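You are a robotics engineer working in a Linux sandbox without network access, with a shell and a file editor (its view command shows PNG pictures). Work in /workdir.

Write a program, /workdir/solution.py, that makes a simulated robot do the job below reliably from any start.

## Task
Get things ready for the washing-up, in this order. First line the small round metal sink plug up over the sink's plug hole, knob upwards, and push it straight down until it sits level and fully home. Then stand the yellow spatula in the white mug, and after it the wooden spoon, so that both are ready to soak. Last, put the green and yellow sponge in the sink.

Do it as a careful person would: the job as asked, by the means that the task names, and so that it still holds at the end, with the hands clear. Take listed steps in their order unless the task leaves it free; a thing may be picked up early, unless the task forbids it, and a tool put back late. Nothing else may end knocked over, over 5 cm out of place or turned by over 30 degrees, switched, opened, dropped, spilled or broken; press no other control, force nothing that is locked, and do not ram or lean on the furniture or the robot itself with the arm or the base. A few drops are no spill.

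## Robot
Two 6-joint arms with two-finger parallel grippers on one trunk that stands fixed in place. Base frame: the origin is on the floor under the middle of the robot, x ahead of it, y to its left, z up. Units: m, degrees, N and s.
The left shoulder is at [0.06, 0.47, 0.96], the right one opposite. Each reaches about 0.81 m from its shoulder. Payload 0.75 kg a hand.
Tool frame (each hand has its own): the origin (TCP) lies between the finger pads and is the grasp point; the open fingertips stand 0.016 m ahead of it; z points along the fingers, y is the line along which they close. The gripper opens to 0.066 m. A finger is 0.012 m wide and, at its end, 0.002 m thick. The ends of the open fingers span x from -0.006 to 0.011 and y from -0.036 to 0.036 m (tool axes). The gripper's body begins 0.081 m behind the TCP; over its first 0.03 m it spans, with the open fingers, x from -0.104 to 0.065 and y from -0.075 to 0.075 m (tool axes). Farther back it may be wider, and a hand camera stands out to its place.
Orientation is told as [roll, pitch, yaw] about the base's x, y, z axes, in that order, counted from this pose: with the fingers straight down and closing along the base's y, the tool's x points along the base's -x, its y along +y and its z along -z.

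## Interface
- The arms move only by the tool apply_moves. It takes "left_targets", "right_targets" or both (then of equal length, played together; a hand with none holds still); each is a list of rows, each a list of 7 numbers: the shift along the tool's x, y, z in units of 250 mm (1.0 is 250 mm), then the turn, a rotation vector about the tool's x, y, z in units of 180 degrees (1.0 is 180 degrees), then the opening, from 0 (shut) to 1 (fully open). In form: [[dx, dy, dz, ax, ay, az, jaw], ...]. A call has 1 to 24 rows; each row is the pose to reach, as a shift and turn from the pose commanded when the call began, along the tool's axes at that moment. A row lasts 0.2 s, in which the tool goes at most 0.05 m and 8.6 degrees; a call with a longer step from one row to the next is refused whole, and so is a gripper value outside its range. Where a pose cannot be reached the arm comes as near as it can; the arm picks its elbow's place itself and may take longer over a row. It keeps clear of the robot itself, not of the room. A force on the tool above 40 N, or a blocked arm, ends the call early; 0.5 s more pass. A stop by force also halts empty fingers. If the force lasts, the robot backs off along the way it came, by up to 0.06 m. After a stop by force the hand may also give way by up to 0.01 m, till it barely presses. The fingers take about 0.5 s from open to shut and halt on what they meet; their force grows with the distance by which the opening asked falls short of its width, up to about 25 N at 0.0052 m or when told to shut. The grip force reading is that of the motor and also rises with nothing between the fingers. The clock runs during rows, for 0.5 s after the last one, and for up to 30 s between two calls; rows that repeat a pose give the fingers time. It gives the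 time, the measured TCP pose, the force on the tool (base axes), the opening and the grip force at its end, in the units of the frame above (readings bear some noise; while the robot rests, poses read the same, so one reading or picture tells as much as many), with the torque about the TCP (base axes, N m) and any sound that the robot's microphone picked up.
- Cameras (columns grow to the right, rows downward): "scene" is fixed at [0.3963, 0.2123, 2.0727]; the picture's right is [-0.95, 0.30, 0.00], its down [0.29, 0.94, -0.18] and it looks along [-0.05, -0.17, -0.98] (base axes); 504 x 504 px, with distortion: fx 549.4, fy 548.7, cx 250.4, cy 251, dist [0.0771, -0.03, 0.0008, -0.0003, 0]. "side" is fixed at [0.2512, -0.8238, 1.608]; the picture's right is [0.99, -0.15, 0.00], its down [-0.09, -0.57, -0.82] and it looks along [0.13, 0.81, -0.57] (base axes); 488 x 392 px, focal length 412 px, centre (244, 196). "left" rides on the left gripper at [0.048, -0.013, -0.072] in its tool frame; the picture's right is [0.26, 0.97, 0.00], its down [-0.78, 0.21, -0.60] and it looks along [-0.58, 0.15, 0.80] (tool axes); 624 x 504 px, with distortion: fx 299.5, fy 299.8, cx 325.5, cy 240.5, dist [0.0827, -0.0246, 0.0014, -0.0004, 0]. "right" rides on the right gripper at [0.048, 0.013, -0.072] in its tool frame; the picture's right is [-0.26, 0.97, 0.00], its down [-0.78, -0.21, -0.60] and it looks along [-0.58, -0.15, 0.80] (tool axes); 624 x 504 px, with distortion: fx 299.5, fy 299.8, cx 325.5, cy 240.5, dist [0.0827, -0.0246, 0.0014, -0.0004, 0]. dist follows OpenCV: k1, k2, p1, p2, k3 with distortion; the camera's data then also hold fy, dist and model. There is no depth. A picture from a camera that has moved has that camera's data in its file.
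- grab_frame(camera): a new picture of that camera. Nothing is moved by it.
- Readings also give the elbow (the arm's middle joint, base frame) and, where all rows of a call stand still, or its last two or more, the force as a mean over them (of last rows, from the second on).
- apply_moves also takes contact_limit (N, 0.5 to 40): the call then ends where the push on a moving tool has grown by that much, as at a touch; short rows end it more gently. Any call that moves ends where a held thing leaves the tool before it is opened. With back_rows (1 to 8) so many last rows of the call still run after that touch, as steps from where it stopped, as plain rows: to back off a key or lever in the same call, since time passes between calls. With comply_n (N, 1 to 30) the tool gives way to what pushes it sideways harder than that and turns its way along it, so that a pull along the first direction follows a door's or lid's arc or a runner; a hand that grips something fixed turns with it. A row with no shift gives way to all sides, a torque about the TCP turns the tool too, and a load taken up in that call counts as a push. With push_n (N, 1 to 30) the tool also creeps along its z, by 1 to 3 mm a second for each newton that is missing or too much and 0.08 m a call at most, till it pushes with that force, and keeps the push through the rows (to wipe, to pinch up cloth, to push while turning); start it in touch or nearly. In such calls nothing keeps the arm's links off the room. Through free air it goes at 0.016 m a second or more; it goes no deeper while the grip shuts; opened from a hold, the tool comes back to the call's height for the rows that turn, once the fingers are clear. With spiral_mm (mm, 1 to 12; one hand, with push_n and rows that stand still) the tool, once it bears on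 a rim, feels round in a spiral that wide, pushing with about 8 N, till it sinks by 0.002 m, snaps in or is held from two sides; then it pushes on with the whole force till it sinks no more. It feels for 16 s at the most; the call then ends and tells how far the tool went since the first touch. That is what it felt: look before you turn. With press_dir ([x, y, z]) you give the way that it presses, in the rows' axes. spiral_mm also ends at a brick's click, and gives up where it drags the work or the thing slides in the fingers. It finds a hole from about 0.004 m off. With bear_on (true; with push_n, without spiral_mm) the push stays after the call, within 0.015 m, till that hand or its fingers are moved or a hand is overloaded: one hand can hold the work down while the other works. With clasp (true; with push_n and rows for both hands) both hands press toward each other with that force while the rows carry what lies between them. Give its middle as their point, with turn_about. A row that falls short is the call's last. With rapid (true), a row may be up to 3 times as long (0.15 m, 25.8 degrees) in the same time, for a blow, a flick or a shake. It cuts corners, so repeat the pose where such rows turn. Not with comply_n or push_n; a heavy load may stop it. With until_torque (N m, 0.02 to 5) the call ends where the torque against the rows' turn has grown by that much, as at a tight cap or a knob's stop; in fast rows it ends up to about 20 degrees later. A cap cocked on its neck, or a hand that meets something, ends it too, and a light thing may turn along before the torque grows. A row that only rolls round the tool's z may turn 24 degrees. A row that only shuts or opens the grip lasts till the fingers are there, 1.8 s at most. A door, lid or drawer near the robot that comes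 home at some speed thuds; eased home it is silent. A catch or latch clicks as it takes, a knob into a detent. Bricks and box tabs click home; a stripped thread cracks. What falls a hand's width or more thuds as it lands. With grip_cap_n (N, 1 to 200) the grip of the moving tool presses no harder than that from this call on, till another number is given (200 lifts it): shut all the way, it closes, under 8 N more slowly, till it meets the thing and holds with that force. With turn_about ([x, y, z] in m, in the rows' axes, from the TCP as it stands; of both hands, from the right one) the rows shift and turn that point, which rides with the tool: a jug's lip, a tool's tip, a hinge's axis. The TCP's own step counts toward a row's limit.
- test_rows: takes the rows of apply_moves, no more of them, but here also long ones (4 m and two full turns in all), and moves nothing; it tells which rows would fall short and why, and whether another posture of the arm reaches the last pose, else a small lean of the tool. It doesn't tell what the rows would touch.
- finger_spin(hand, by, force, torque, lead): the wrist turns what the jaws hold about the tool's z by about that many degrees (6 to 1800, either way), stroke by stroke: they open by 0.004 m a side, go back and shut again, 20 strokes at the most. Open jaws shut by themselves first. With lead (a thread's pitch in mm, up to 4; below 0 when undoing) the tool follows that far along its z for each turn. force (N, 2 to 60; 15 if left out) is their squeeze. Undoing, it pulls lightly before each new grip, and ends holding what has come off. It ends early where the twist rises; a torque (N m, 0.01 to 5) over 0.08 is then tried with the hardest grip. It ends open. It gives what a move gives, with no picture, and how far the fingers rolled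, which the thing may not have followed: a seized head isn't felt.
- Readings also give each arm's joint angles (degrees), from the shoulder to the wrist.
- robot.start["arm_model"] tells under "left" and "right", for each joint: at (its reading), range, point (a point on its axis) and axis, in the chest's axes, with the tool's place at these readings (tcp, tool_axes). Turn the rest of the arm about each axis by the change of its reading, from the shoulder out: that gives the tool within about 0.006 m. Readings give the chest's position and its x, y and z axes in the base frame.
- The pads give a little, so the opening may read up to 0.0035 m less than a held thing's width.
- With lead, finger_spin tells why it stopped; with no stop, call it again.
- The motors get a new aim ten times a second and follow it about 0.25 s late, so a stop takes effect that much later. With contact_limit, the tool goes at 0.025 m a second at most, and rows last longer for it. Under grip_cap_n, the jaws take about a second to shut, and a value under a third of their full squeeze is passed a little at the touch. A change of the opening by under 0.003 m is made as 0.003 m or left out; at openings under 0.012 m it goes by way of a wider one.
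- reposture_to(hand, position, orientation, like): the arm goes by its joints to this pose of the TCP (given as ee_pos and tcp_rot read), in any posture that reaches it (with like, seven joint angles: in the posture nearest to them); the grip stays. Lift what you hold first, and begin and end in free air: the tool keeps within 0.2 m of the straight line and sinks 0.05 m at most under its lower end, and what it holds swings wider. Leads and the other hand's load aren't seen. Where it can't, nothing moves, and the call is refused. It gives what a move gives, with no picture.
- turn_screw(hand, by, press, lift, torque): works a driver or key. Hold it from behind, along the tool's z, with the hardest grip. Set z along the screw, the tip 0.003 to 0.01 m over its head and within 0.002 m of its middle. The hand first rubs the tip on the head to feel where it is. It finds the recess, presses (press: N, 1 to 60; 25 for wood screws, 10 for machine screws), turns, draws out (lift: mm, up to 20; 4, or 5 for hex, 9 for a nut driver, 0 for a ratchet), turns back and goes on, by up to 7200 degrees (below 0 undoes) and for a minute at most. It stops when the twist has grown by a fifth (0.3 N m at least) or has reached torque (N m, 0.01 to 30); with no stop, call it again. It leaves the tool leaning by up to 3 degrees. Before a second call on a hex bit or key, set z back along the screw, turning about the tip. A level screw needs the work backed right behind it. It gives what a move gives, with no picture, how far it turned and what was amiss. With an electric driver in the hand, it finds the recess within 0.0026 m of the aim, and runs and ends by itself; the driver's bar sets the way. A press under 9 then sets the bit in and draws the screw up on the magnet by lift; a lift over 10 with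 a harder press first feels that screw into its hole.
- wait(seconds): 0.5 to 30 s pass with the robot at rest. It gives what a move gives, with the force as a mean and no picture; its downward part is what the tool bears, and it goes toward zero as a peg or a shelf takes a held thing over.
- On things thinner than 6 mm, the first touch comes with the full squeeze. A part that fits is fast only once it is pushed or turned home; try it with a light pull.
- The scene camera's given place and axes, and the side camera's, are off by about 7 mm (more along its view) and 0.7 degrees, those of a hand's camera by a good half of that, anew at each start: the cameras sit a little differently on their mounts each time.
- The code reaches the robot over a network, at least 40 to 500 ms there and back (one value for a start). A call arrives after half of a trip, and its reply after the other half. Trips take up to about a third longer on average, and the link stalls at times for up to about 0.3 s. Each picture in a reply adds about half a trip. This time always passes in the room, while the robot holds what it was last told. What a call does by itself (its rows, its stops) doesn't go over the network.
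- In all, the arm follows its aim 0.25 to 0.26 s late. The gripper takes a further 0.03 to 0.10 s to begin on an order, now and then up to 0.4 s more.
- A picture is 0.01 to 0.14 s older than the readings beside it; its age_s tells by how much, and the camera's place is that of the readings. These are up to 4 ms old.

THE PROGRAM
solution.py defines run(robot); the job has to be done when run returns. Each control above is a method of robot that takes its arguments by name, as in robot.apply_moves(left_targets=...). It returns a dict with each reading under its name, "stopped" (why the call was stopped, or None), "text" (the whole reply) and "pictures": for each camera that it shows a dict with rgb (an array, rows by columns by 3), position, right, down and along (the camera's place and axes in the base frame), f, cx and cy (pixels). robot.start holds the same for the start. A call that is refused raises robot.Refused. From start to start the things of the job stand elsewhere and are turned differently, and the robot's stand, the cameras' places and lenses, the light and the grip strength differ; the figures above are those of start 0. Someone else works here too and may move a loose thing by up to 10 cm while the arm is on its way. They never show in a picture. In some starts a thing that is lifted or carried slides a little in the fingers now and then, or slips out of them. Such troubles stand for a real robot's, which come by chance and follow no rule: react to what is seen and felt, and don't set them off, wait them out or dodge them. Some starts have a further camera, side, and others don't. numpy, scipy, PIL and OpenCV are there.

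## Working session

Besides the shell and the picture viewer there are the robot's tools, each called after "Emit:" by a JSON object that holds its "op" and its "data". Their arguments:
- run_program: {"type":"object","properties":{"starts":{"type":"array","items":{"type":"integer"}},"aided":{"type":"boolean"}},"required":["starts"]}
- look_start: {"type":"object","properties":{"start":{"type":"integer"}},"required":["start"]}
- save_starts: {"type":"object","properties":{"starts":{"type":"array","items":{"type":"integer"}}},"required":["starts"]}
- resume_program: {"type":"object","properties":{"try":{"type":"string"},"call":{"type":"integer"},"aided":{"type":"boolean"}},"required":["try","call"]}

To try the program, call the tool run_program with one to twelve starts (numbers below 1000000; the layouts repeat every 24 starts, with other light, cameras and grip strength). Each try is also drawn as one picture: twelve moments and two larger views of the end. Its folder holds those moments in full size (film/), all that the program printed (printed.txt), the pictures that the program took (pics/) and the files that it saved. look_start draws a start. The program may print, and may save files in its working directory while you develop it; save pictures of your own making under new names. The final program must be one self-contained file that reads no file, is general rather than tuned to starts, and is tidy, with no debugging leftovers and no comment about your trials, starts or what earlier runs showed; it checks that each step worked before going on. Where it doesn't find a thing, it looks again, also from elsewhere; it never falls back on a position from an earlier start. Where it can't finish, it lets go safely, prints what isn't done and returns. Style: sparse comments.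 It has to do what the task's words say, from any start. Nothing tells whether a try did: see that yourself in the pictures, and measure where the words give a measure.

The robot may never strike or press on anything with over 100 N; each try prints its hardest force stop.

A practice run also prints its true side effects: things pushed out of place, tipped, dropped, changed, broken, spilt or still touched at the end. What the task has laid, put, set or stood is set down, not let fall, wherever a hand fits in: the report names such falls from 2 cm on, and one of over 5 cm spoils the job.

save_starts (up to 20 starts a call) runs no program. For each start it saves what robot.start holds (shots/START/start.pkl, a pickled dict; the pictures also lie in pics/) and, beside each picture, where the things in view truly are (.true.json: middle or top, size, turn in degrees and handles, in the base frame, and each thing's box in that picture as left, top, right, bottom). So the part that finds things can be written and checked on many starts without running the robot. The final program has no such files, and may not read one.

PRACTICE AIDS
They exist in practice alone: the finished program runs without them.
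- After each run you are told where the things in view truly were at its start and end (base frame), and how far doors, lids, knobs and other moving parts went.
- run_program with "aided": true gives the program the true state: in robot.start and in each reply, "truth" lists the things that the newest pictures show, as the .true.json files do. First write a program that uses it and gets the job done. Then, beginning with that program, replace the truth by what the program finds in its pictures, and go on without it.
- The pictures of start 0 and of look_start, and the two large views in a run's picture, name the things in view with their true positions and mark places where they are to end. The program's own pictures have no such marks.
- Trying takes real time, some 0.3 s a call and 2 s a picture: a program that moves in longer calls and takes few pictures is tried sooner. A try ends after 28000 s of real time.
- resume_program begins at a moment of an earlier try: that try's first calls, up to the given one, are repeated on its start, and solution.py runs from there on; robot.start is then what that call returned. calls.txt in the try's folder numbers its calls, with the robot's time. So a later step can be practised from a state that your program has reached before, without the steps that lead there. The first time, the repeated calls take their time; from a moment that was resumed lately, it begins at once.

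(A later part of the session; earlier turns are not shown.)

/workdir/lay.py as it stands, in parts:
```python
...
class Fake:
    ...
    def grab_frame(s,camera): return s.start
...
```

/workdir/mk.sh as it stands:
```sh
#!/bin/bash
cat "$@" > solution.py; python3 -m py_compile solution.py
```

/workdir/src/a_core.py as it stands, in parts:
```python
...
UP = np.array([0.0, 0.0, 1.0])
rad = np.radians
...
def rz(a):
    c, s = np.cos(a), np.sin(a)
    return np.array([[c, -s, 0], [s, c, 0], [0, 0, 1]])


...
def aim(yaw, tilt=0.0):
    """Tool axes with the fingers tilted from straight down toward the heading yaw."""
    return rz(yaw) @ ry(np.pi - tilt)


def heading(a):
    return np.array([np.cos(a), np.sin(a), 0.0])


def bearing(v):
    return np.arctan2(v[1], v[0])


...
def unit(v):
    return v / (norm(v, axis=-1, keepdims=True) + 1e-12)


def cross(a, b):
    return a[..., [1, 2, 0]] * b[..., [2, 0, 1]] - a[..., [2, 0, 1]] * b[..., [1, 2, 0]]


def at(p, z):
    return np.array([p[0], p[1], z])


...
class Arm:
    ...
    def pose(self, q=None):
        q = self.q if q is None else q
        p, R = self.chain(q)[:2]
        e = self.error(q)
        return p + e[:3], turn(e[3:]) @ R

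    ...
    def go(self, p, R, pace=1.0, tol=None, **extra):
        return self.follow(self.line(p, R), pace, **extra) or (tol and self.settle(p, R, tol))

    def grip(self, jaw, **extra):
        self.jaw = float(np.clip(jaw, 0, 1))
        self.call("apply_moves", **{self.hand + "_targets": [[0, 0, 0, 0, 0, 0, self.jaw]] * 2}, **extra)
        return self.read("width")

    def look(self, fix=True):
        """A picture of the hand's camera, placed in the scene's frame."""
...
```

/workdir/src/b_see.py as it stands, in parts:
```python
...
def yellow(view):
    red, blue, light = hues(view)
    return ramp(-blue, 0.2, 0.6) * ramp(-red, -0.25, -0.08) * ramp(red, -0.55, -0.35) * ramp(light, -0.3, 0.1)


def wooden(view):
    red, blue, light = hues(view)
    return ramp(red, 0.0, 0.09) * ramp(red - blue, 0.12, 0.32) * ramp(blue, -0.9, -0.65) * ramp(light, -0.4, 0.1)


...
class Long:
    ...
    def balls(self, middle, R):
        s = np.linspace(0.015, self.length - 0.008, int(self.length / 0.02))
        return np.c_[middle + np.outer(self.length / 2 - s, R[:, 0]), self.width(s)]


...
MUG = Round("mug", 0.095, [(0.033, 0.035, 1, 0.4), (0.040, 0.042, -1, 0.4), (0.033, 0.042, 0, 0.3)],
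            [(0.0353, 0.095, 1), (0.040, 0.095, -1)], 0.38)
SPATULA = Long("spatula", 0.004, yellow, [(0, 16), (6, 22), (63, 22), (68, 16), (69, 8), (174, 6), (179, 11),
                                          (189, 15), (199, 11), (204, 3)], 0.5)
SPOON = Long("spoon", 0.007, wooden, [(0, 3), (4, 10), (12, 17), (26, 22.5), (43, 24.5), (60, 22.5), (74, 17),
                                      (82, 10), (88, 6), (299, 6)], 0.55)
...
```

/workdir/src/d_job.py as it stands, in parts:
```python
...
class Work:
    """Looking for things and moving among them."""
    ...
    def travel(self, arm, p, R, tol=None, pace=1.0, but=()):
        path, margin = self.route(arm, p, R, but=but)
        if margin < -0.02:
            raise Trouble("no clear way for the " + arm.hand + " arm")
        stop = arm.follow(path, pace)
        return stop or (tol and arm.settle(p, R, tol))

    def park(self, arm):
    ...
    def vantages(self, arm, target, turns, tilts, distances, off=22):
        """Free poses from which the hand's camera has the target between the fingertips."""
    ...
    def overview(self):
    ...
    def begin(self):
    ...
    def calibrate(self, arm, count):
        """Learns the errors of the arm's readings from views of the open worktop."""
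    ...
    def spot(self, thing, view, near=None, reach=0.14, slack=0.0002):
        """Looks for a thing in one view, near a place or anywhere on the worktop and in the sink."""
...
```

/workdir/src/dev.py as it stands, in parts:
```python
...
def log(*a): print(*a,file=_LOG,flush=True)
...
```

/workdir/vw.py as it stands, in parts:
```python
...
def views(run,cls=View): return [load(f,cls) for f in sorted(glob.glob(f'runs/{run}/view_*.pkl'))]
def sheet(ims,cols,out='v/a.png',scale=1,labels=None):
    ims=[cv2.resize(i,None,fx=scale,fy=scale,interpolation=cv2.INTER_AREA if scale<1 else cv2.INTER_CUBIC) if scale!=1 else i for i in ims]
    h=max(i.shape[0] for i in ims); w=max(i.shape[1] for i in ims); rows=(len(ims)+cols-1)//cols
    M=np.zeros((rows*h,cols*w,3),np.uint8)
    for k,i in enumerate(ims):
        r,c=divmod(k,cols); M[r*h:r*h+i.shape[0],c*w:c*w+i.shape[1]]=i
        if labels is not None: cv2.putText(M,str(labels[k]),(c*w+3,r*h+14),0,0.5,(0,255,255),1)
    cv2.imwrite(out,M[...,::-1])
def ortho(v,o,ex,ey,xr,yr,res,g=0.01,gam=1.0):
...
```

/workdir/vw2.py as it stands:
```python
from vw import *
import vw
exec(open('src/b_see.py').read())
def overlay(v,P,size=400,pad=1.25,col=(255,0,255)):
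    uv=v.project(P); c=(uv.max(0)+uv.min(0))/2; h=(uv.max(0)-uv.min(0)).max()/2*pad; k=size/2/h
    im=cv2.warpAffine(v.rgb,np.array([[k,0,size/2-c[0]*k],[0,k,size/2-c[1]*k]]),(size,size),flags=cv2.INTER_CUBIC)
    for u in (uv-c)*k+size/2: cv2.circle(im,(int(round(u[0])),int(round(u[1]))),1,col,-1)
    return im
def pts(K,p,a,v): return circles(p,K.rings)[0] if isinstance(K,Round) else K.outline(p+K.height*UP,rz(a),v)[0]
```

```bash
cd /workdir; cat > src/exp8.py <<'E'
TIP=np.array([0.0034,0,0.016])
def grasp(th,p,a,along,tilt,skew):
    R=aim(a+skew,tilt); spot=p+(th.length/2-along)*heading(a); t=spot+0.005*abs(np.sin(tilt))*UP-R@TIP
    RU=rz(a+skew); mid=spot-(th.length/2-along)*RU[:,0]+th.height*UP
    return t,R,(R.T@(mid-t),R.T@RU)
def standing(th,H,tip,d,lean):
    d=heading(d); x=-(np.cos(lean)*UP+np.sin(lean)*d); z=np.sin(lean)*UP-np.cos(lean)*d; RU=np.c_[x,cross(z,x),z]; R=RU@H[1].T
    return tip-x*th.length/2-R@H[0],R
def run(robot):
    W=Work(robot); W.begin(); A=W.left; B=W.right; W.calibrate(B,2); W.park(B); W.calibrate(A,3)
    def tr(tag,name):
        T={t['name']:t for t in robot.grab_frame(camera='scene').get('truth',[])}
        for n in name: log(tag,'TRUE',T.get(n))
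    for th,nm,along,tilt,lean,off in ((SPATULA,'spatula',0.14,20,15,0.004),(SPOON,'wooden spoon',0.16,25,-14,-0.008)):
        A.grip(0.55)
        for k,(up,tol) in enumerate(((0.12,None),(0.04,0.003))):
            t,R,H=grasp(th,*W.places[th],along,rad(tilt),0)
            W.travel(A,t+up*UP,R,tol=tol); v=W.look(A); W.spot(th,v,W.places[th][0],slack=0.001); W.spot(MUG,v,W.places[MUG][0],slack=0.001)
        t,R,H=grasp(th,*W.places[th],along,rad(tilt),0)
        A.go(t+0.012*UP,R,tol=0.0015); A.go(t-0.001*UP,R,pace=0.4); log('down',(A.pose()[0]-t)*1000); v=W.look(A,False); v.H=H
        A.grip(0); A.go(t+0.04*UP,R,pace=0.5); v=W.look(A); tr('lifted',[nm]); log('H',H)
        A.load=th.balls(*H); m=W.places[MUG][0]; d=bearing(m-A.shoulder)+rad(30)
        p,R=standing(th,H,at(m+off*heading(d),1.04),d,0)
        W.travel(A,p,R,tol=0.002,but=(MUG,)); W.look(A); tr('hover',[nm,'mug']); W.overview()
        vs=list(W.vantages(B,at(m,1.03),(0,20,-20),(55,45,35),(0.3,0.36)))
        log('vantages',len(vs))
        if vs: W.travel(B,*vs[0][:2]); W.look(B)
        A.go(*standing(th,H,at(m+off*heading(d),0.93),d,0),pace=0.4,tol=0.002); W.look(A); W.look(B); tr('in',[nm])
        p,R=standing(th,H,at(m+off*heading(d),0.921),d,rad(lean)); A.go(p,R,pace=0.4); W.look(A); W.look(B); tr('leaned',[nm])
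        A.grip(0.6); A.load=np.zeros((0,4)); A.go(p-0.08*R[:,2],R,pace=0.5); W.look(A); W.look(B); W.overview(); tr('left',[nm,'mug'])
        W.park(B)
    W.park(A); W.overview()
E
./mk.sh src/a_core.py src/b_see.py src/c_room.py src/d_job.py src/dev.py src/exp8.py
```

```text
(no output)
```

Emit:
{"op": "run_program", "data": {"starts": [2], "aided": true}}

```text
start 2: the program ran to its end; ended at 176 s after 123 calls; force stops 0; side effects: mug tipped; mug was pushed out of place; picture: runs/010_start2/film.png
truly, at the start (base frame, m): plug middle [0.323, -0.105, 0.923], turned 161.0 degrees; kitchen sink plug hole top [0.623, -0.211, 0.74], turned -90.0 degrees; spatula middle [0.418, 0.352, 0.913], turned -173.0 degrees; mug middle [0.496, 0.236, 0.957], turned -102.0 degrees; wooden spoon middle [0.33, 0.15, 0.918], turned -90.0 degrees; sponge middle [0.324, -0.269, 0.926]; sink bowl inside top [0.593, -0.211, 0.74], turned -90.0 degrees; kettle switch middle [0.573, 0.212, 0.948], turned to 0.0 degrees (shut 0.0, open 14.0); kettle lid middle [0.671, 0.264, 1.125], turned to -0.0 degrees (shut 0.0, open 82.0)
truly, at the end (base frame, m): plug middle [0.323, -0.105, 0.923], turned 161.0 degrees; kitchen sink plug hole top [0.623, -0.211, 0.74], turned -90.0 degrees; spatula middle [0.519, 0.311, 0.913], turned 40.0 degrees; mug middle [0.442, 0.177, 0.941], turned -60.0 degrees; wooden spoon middle [0.389, 0.243, 0.917], turned 11.0 degrees; sponge middle [0.324, -0.269, 0.926]; sink bowl inside top [0.593, -0.211, 0.74], turned -90.0 degrees; milk pan middle [0.414, -0.832, 1.007], turned 160.0 degrees
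truly, parts that move: kettle switch turns from 0 (shut) to 14 (open) degrees: 0 at the start, 0 to 0 on the way, 0 at the end; kettle lid turns from 0 (shut) to 82 (open) degrees: -0 at the start, -0 to -0 on the way, -0 at the end; top kitchen unit drawer slides from 0 (shut) to 475 (open) mm: 0 at the start, 0 to 0 on the way, 0 at the end; second kitchen unit drawer slides from 0 (shut) to 475 (open) mm: 0 at the start, 0 to 0 on the way, 0 at the end; wall cupboard light button slides from 0 (shut) to 2 (open) mm: -0 at the start, -0 to -0 on the way, -0 at the end
```

View /workdir/runs/010_start2/film.png

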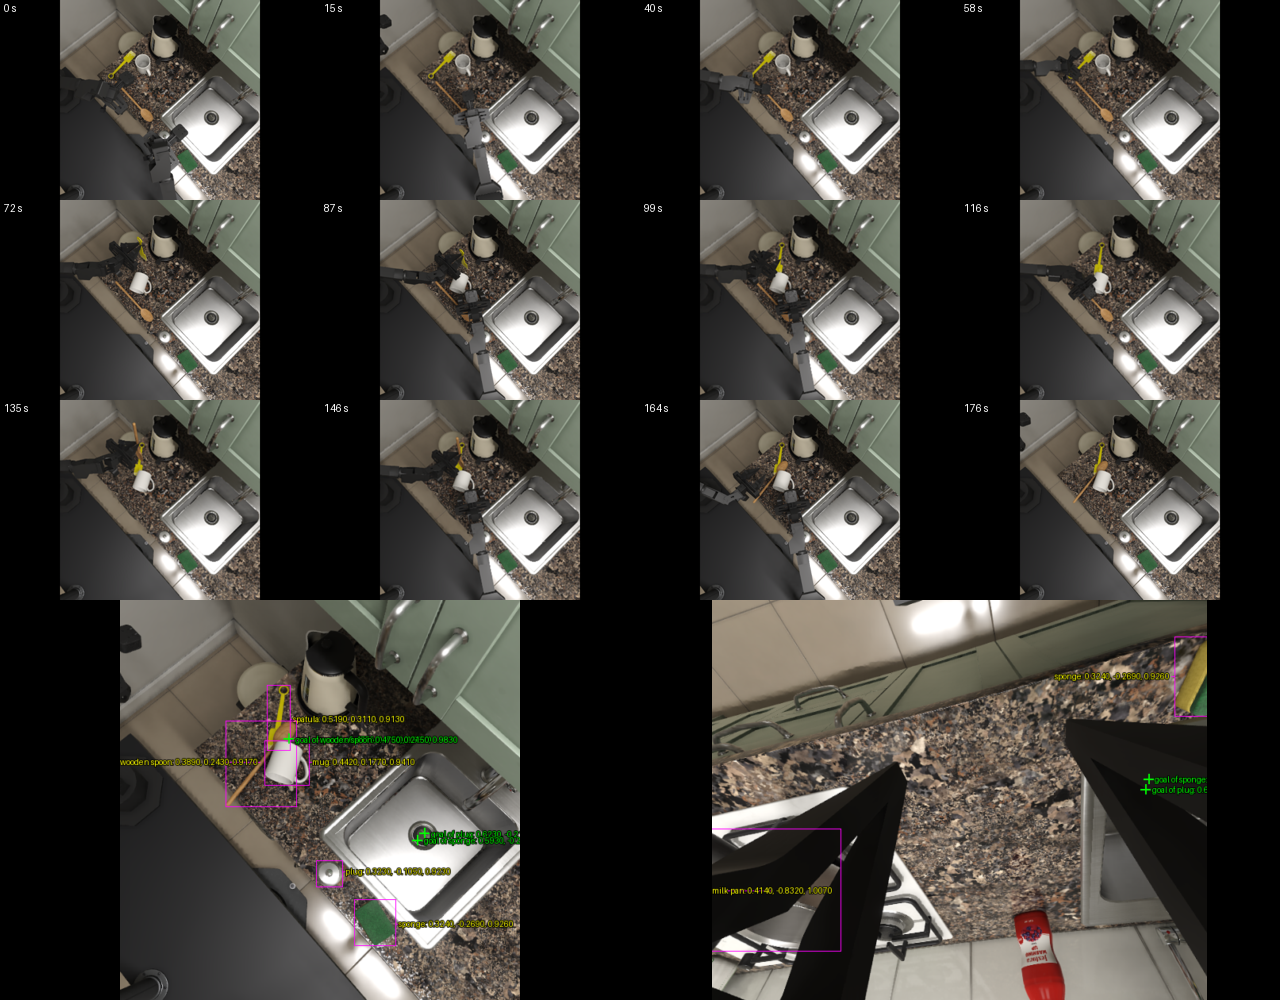

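```bash
cd /workdir; cut -c1-230 runs/010_start2/log.txt | awk 'NR>40' | grep -v "^      |" | head -130
```

```text
   grip left (0,) -> 0.0114 force 26.5
    mv l 60.9 n 2 to [0.3711 0.3418 0.9648] err [-0.1  1.  -2.5] 0.5 q [-27 -10 122  12  55 -40] F [  3  -2 -10] w 0.0114 
  view 9 left mounted fixed True tcp [0.3715 0.3418 0.9653] innov [0.4 0.  0.4] [-0.03 -0.03 -0.06]
lifted TRUE {'name': 'spatula', 'centre': [0.418, 0.353, 0.951], 'size': [0.205, 0.044, 0.007], 'yaw': -173.0, 'tilt': 0, 'foot_top_z': [0.947, 0.955]}
H (array([-0.0331, -0.    ,  0.0268]), array([[-0.9397, -0.    , -0.342 ],
       [ 0.    ,  1.    ,  0.    ],
       [ 0.342 ,  0.    , -0.9397]]))
    mv l 69.5 n 36 to [0.485  0.2475 1.1842] err [-1.3 -0.2  1.9] 0.7 q [-42  -5  96  62  50 107] F [-9  8 -5] w 0.0114 
    mv l 70.8 n 1 to [0.4861 0.2472 1.1818] err [-0.2 -0.4 -0.4] 0.4 q [-42  -5  97  63  50 107] F [ 0 -1  5] w 0.0114 
  view 10 left mounted fixed True tcp [0.4861 0.2476 1.1806] innov [ 0.   0.4 -1.2] [0.18 0.12 0.14]
hover TRUE {'name': 'spatula', 'centre': [0.504, 0.252, 1.137], 'size': [0.205, 0.044, 0.007], 'yaw': 119.0, 'tilt': 90, 'foot_top_z': [1.034, 1.239]}
hover TRUE {'name': 'mug', 'centre': [0.424, 0.18, 0.941], 'size': [0.116, 0.078, 0.095], 'yaw': -62.0, 'tilt': 89, 'foot_top_z': [0.879, 1.002], 'handles': [[0.44, 0.134, 0.917]]}
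  view 11 scene
vantages 6
    mv r 77.2 n 19 to [0.3937 0.0704 1.0942] err [ 4.6 -1.9 -1.4] 0.6 q [59 23 67  0 34 -2] F [ -8 -16  -5] w 0.066 
  view 12 right mounted fixed True tcp [0.3936 0.0706 1.096 ] innov [-0.2  0.2  1.8] [ 0.21 -0.09 -0.11]
    mv l 81.6 n 7 to [0.4863 0.2461 1.0749] err [ 0.1 -1.6  2.4] 0.5 q [-42   0 113  83  44  80] F [-2 -2  6] w 0.0114 
    mv l 82.8 n 1 to [0.4864 0.2495 1.0702] err [ 0.1  1.9 -2. ] 0.2 q [-41   0 114  84  44  78] F [-3  1  3] w 0.0114 
    mv l 84.0 n 1 to [0.4855 0.2466 1.0727] err [-0.8 -1.1  0.5] 0.2 q [-42   0 113  83  44  79] F [-7 10 -3] w 0.0114 
  view 13 left mounted fixed True tcp [0.4855 0.2456 1.0718] innov [ 0.  -1.  -0.9] [0.22 0.04 0.07]
  view 14 right mounted fixed True tcp [0.3936 0.0722 1.097 ] innov [-0.3  0.6  0.5] [-0.06  0.1  -0.04]
in TRUE {'name': 'spatula', 'centre': [0.504, 0.251, 1.029], 'size': [0.205, 0.044, 0.007], 'yaw': 117.0, 'tilt': 90, 'foot_top_z': [0.926, 1.131]}
    mv l 90.1 n 2 to [0.5245 0.2507 1.0635] err [0.9 1.  1.4] 0.5 q [-35   6  98  50  43 112] F [-12   8  -4] w 0.0114 
  view 15 left mounted fixed True tcp [0.5236 0.2503 1.0628] innov [-0.8 -0.4 -0.7] [ 0.15 -0.03  0.01]
  view 16 right mounted fixed True tcp [0.3935 0.0727 1.0967] innov [-0.2  0.4 -0.1] [-0.04  0.03 -0.03]
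leaned TRUE {'name': 'spatula', 'centre': [0.531, 0.255, 1.017], 'size': [0.205, 0.044, 0.007], 'yaw': 7.0, 'tilt': 75, 'foot_top_z': [0.917, 1.117]}
   grip left (0.6,) -> 0.0396 force 0.0
    mv l 98.0 n 5 to [0.458  0.2448 1.1043] err [-0.1 -1.4 -3.6] 0.8 q [-42  -4 102  48  53 114] F [12 -8  2] w 0.0396 
  view 17 left mounted fixed True tcp [0.4576 0.2447 1.1038] innov [-0.4 -0.1 -0.4] [0.04 0.01 0.03]
  view 18 right mounted fixed True tcp [0.3935 0.0733 1.096 ] innov [ 0.1  0.3 -0. ] [-0.01 -0.02 -0.09]
  view 19 scene
left TRUE {'name': 'spatula', 'centre': [0.52, 0.311, 0.913], 'size': [0.205, 0.044, 0.007], 'yaw': 40.0, 'tilt': 0, 'foot_top_z': [0.909, 0.916]}
left TRUE {'name': 'mug', 'centre': [0.424, 0.18, 0.941], 'size': [0.116, 0.078, 0.095], 'yaw': -62.0, 'tilt': 89, 'foot_top_z': [0.879, 1.002], 'handles': [[0.44, 0.134, 0.917]]}
    mv r 106.5 n 18 to [ 0.2388 -0.5212  1.1184] err [-1.2 -1.2 -1.6] 0.5 q [-17 -32 107  -1 103 -19] F [10 -1  6] w 0.066 
   grip left (0.55,) -> 0.0366 force 0.0
    mv l 111.9 n 17 to [0.3317 0.1612 1.0509] err [3.1 0.1 2.7] 0.8 q [-38  -1  96 -22  72  58] F [-12   6  -6] w 0.0366 
  view 20 left mounted fixed True tcp [0.3318 0.1612 1.0508] innov [ 0.1 -0.  -0.1] [-0.    0.11 -0.01]
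   search spoon 0.50 [0.3292 0.1435 0.91  ] -90
   search mug 0.19 [0.4022 0.1502 0.91  ] 0
    mv l 116.2 n 3 to [0.3269 0.163  0.967 ] err [-1.7  1.8 -1. ] 0.4 q [-38   2 109 -25  58  65] F [1 1 8] w 0.0363 
  view 21 left mounted fixed True tcp [0.3265 0.163  0.9664] innov [-0.4  0.1 -0.6] [ 0.01  0.07 -0.04]
   search spoon 0.58 [0.3292 0.1395 0.91  ] -90
   refine spoon [0.3292 0.1383 0.9075] -90.3 fits 0.84 seen 0.69
   search mug 0.04 [0.3662 0.1982 0.91  ] 0
    mv l 119.7 n 2 to [0.328  0.1519 0.939 ] err [-1.2 -0.6  1.5] 0.1 q [-39   5 110 -27  53  66] F [0 1 7] w 0.0363 
    mv l 120.9 n 1 to [0.3286 0.1522 0.9369] err [-0.6 -0.4 -0.6] 0.2 q [-39   6 110 -27  53  66] F [-2  0  8] w 0.036 
    mv l 122.1 n 1 to [0.3303 0.1522 0.9276] err [ 1.1 -0.3  3.1] 0.6 q [-39   7 111 -28  51  67] F [-2  2 12] w 0.0369 
down [ 1.0821 -0.2988  2.056 ]
  view 22 left mounted fixed False tcp [0.3303 0.1522 0.9276] innov [ 0.  0. -0.] [-0.06 -0.04 -0.18]
   grip left (0,) -> 0.0102 force 26.1
    mv l 126.2 n 2 to [0.3307 0.1522 0.9588] err [ 1.5 -0.3 -6.8] 0.9 q [-39   4 107 -25  57  63] F [ 2 -1 -9] w 0.0102 
  view 23 left mounted fixed True tcp [0.3305 0.1518 0.9594] innov [-0.2 -0.4  0.6] [-0.04 -0.04 -0.08]
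lifted TRUE {'name': 'wooden spoon', 'centre': [0.332, 0.149, 0.95], 'size': [0.299, 0.048, 0.016], 'yaw': -90.0, 'tilt': 3, 'foot_top_z': [0.939, 0.962], 'handles': [[0.332, 0.209, 0.95]]}
H (array([-0.0082,  0.    ,  0.016 ]), array([[-0.9063,  0.    , -0.4226],
       [-0.    ,  1.    ,  0.    ],
       [ 0.4226,  0.    , -0.9063]]))
    mv l 132.6 n 21 to [0.4746 0.2487 1.2042] err [-2.6  1.4  0.5] 0.6 q [-42  -5  90  51  56 119] F [ 4 -3 -4] w 0.0102 
    mv l 133.9 n 1 to [0.4771 0.2488 1.2078] err [0.  1.6 4.1] 0.6 q [-42  -5  89  51  56 119] F [-10   6  -5] w 0.0102 
    mv l 135.1 n 1 to [0.4767 0.2476 1.2022] err [-0.5  0.4 -1.5] 0.3 q [-42  -5  90  52  56 118] F [ 1 -1  5] w 0.0102 
  view 24 left mounted fixed False tcp [0.4767 0.2475 1.2018] innov [-0.  -0.1 -0.4] [ 0.02  0.01 -0.07]
hover TRUE {'name': 'wooden spoon', 'centre': [0.489, 0.253, 1.2], 'size': [0.299, 0.048, 0.016], 'yaw': -137.0, 'tilt': 89, 'foot_top_z': [1.05, 1.349], 'handles': [[0.492, 0.254, 1.259]]}
hover TRUE {'name': 'mug', 'centre': [0.443, 0.177, 0.941], 'size': [0.116, 0.078, 0.095], 'yaw': -61.0, 'tilt': 89, 'foot_top_z': [0.879, 1.002], 'handles': [[0.459, 0.131, 0.917]]}
  view 25 scene
vantages 7
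    mv r 141.5 n 18 to [0.39   0.0727 1.1017] err [0.8 0.3 6.2] 0.7 q [59 23 66  0 34 -2] F [ -5 -11  -2] w 0.066 
  view 26 right mounted fixed True tcp [0.3899 0.073  1.1025] innov [-0.1  0.3  0.8] [ 0.04 -0.12  0.04]
    mv l 145.7 n 7 to [0.4793 0.2499 1.0953] err [2.1 2.7 1.6] 0.4 q [-41  -3 108  68  45  95] F [0 0 5] w 0.0102 
    mv l 146.9 n 1 to [0.4758 0.2452 1.0946] err [-1.3 -2.1  0.9] 0.4 q [-42  -3 108  68  46  94] F [2 1 5] w 0.0102 
    mv l 148.2 n 1 to [0.4777 0.2479 1.0927] err [ 0.5  0.7 -1. ] 0.4 q [-42  -3 109  69  45  94] F [ 0 -1  6] w 0.0102 
  view 27 left mounted fixed True tcp [0.4775 0.2479 1.0908] innov [-0.2  0.  -1.8] [ 0.03 -0.03  0.13]
  view 28 right mounted fixed True tcp [0.3897 0.0739 1.1026] innov [-0.  -0.   0.3] [-0.08 -0.03 -0.  ]
in TRUE {'name': 'wooden spoon', 'centre': [0.49, 0.255, 1.087], 'size': [0.299, 0.048, 0.016], 'yaw': -167.0, 'tilt': 89, 'foot_top_z': [0.938, 1.237], 'handles': [[0.493, 0.255, 1.146]]}
    mv l 154.2 n 2 to [0.439  0.2442 1.0744] err [ 1.  -0.9 -2.8] 0.6 q [-49  -4 123  97  54  63] F [10 -7 -2] w 0.0102 
  view 29 left mounted fixed True tcp [0.4386 0.2439 1.0754] innov [-0.4 -0.3  1. ] [-0.07 -0.26  0.12]
  view 30 right mounted fixed True tcp [0.3899 0.0743 1.1022] innov [-0.2 -0.   0.1] [-0.09 -0.02  0.06]
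leaned TRUE {'name': 'wooden spoon', 'centre': [0.452, 0.25, 1.074], 'size': [0.299, 0.048, 0.016], 'yaw': 2.0, 'tilt': 102, 'foot_top_z': [0.926, 1.222], 'handles': [[0.44, 0.25, 1.133]]}
   grip left (0.6,) -> 0.0393 force 0.0
    mv l 160.4 n 5 to [0.3604 0.2401 1.0904] err [ 0.9 -0.8 -2. ] 0.6 q [-64 -13 129  88  67  68] F [  8 -10  -3] w 0.0393 
  view 31 left mounted fixed True tcp [0.3603 0.2402 1.0902] innov [-0.1  0.  -0.2] [ 0.27  0.05 -0.11]
  view 32 right mounted fixed True tcp [0.3896 0.0745 1.1017] innov [-0.5 -0.2  0.1] [-0.    0.06  0.01]
  view 33 scene
left TRUE {'name': 'wooden spoon', 'centre': [0.389, 0.243, 0.917], 'size': [0.299, 0.048, 0.016], 'yaw': 11.0, 'tilt': 178, 'foot_top_z': [0.904, 0.93], 'handles': [[0.331, 0.231, 0.917]]}
left TRUE {'name': 'mug', 'centre': [0.442, 0.177, 0.941], 'size': [0.116, 0.078, 0.095], 'yaw': -60.0, 'tilt': 89, 'foot_top_z': [0.879, 1.002], 'handles': [[0.459, 0.131, 0.917]]}
    mv r 168.6 n 18 to [ 0.2418 -0.5218  1.1213] err [ 1.8 -1.8  1.3] 0.5 q [-16 -31 106  -1 103 -18] F [ 9 -1  6] w 0.066 
    mv l 175.4 n 22 to [0.2393 0.5188 1.1209] err [-0.7 -1.3  0.8] 1.0 q [ 18 -30 106  -2 106  19] F [ 3  0 -7] w 0.0393 
  view 34 scene
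```

```bash
cd /workdir; python3 - <<'E'
from vw import *
V=views('010_start2'); ks=[7,8,9,10,12,15,22,24,26]
sheet([V[k].rgb for k in ks],3,scale=0.8,labels=ks)
E
```

```text
(no output)
```

View /workdir/v/a.png

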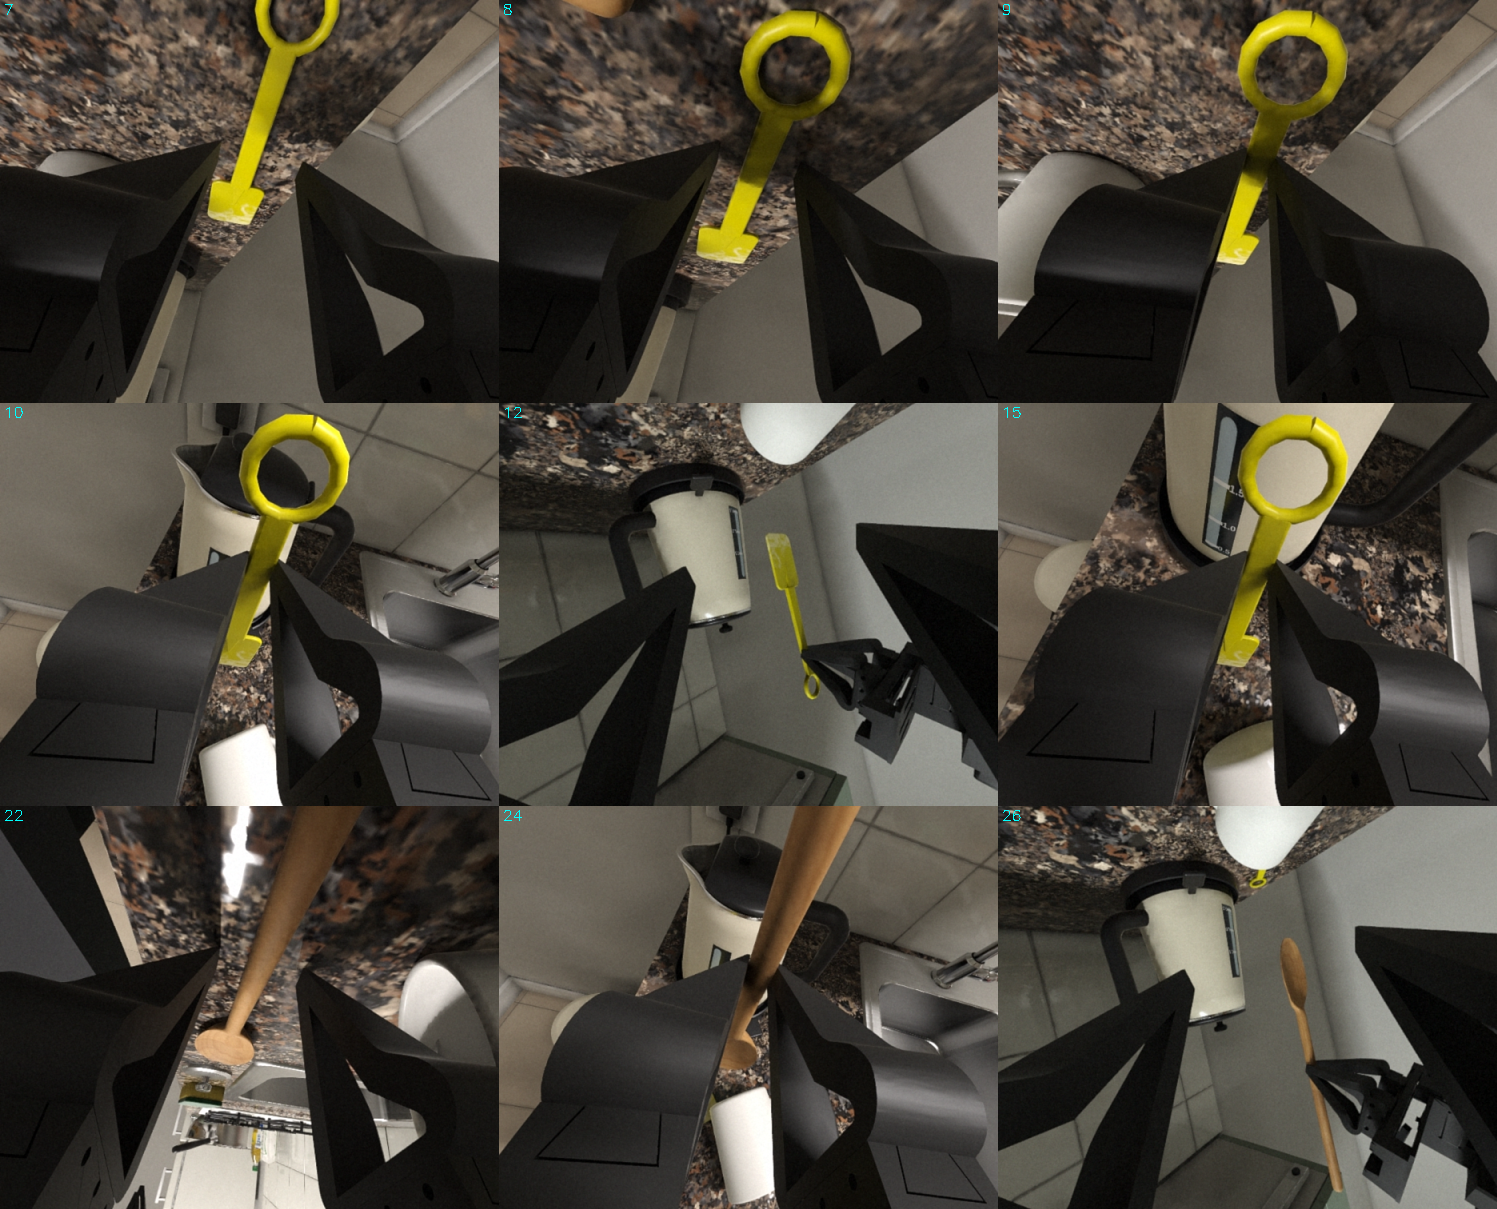

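```bash
cd /workdir; cat > u2.py <<'E'
from vw2 import *
V=views('010_start2')
Hs={10:(np.array([-0.0331,0,0.0268]),np.array([[-0.9397,0,-0.342],[0,1,0],[0.342,0,-0.9397]])),24:(np.array([-0.0082,0,0.016]),np.array([[-0.9063,0,-0.4226],[0,1,0],[0.4226,0,-0.9063]]))}
ims=[]
for k,o,th in ((10,12,SPATULA),(10,14,SPATULA),(24,26,SPOON),(24,28,SPOON)):
    H=Hs[k]; v=V[{14:13,28:27}.get(o,k)]; mid=v.tool_p+v.tool_R@H[0]; R=v.tool_R@H[1]; tip=mid+R[:,0]*th.length/2
    print(o,'view dir in U',R.T@unit(V[o].p-mid))
    n=unit(cross(R[:,0],V[o].p-mid)); n*=np.sign(n@R[:,2])
    ims.append(ortho(V[o],tip,-R[:,0],n,(-0.02,0.32),(-0.04,0.04),0.00025,gam=0.8))
sheet(ims,1)
E
python3 u2.py
```

```text
12 view dir in U [0.149  0.8038 0.5759]
14 view dir in U [-0.2249  0.7897  0.5708]
26 view dir in U [0.2881 0.7858 0.5472]
28 view dir in U [-0.0949  0.8174  0.5682]
```

View /workdir/v/a.png

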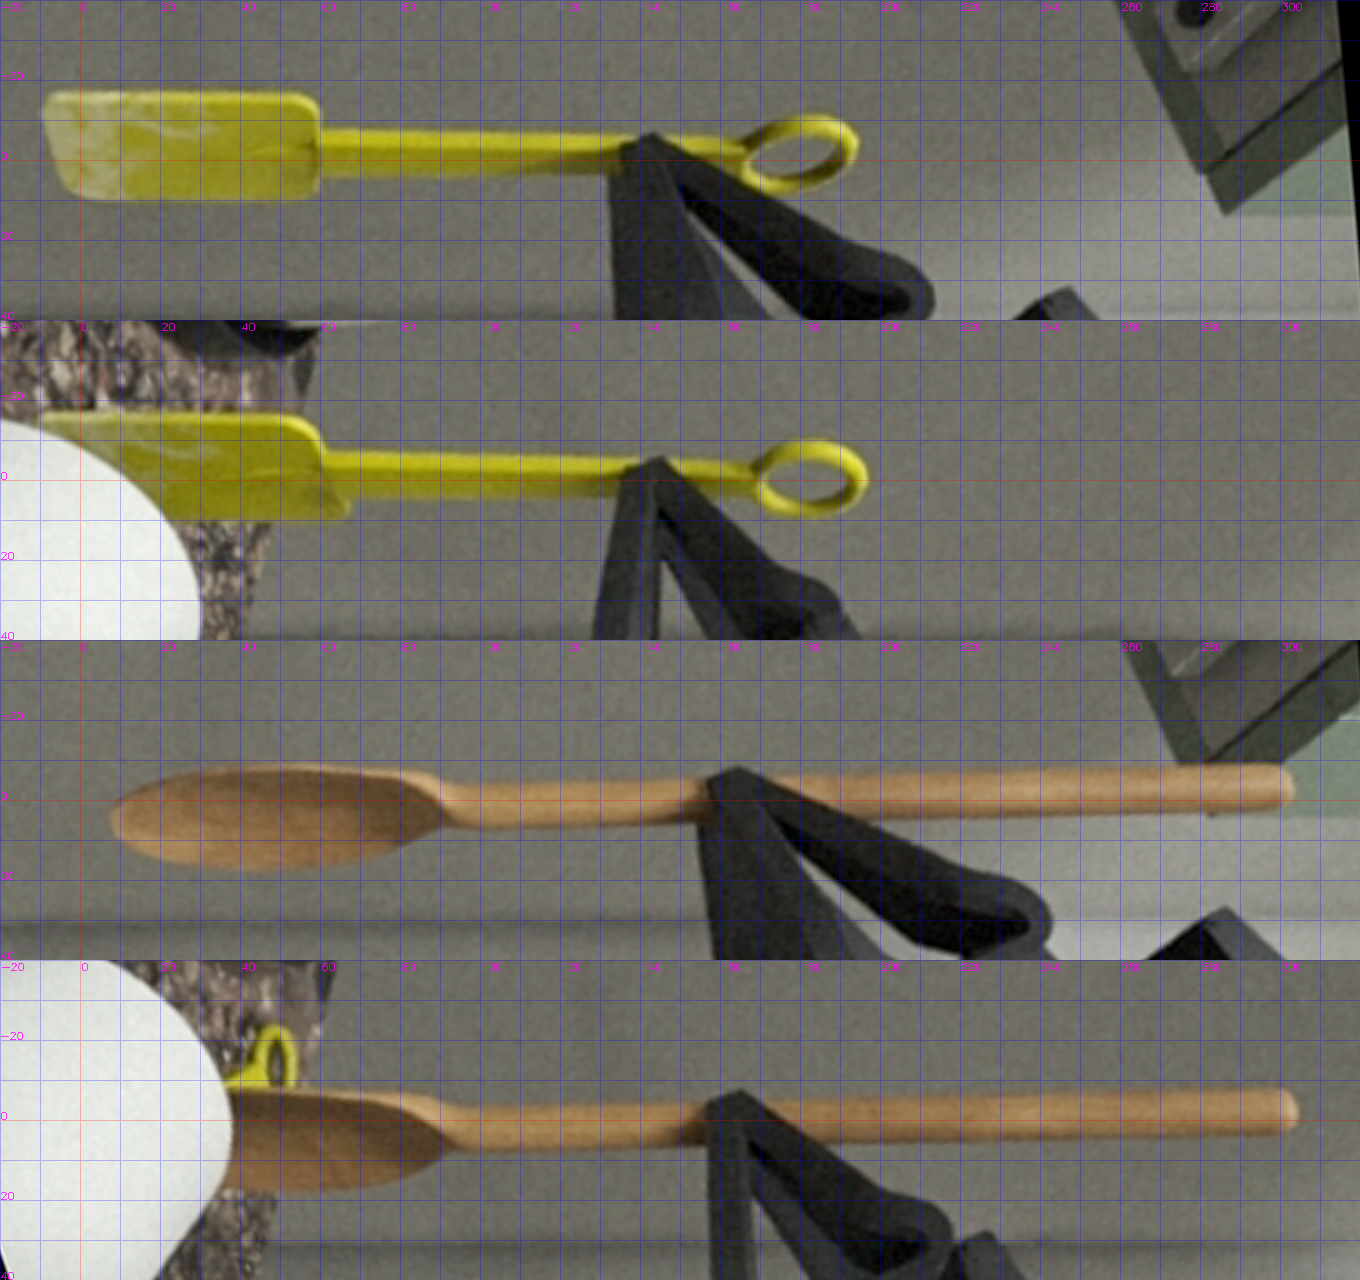

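```bash
cd /workdir; python3 - <<'E'
from vw2 import *
V=views('010_start2'); ims=[]; ks=[20,21,24,28,10,14]
for k in ks:
    v=V[k]; e=np.dstack([wooden(v),yellow(v),0.3*(1-v.free)]); ims+=[v.rgb,(e*255).astype(np.uint8)]
sheet(ims,4,scale=0.6,labels=np.repeat(ks,2))
E
```

```text
(no output)
```

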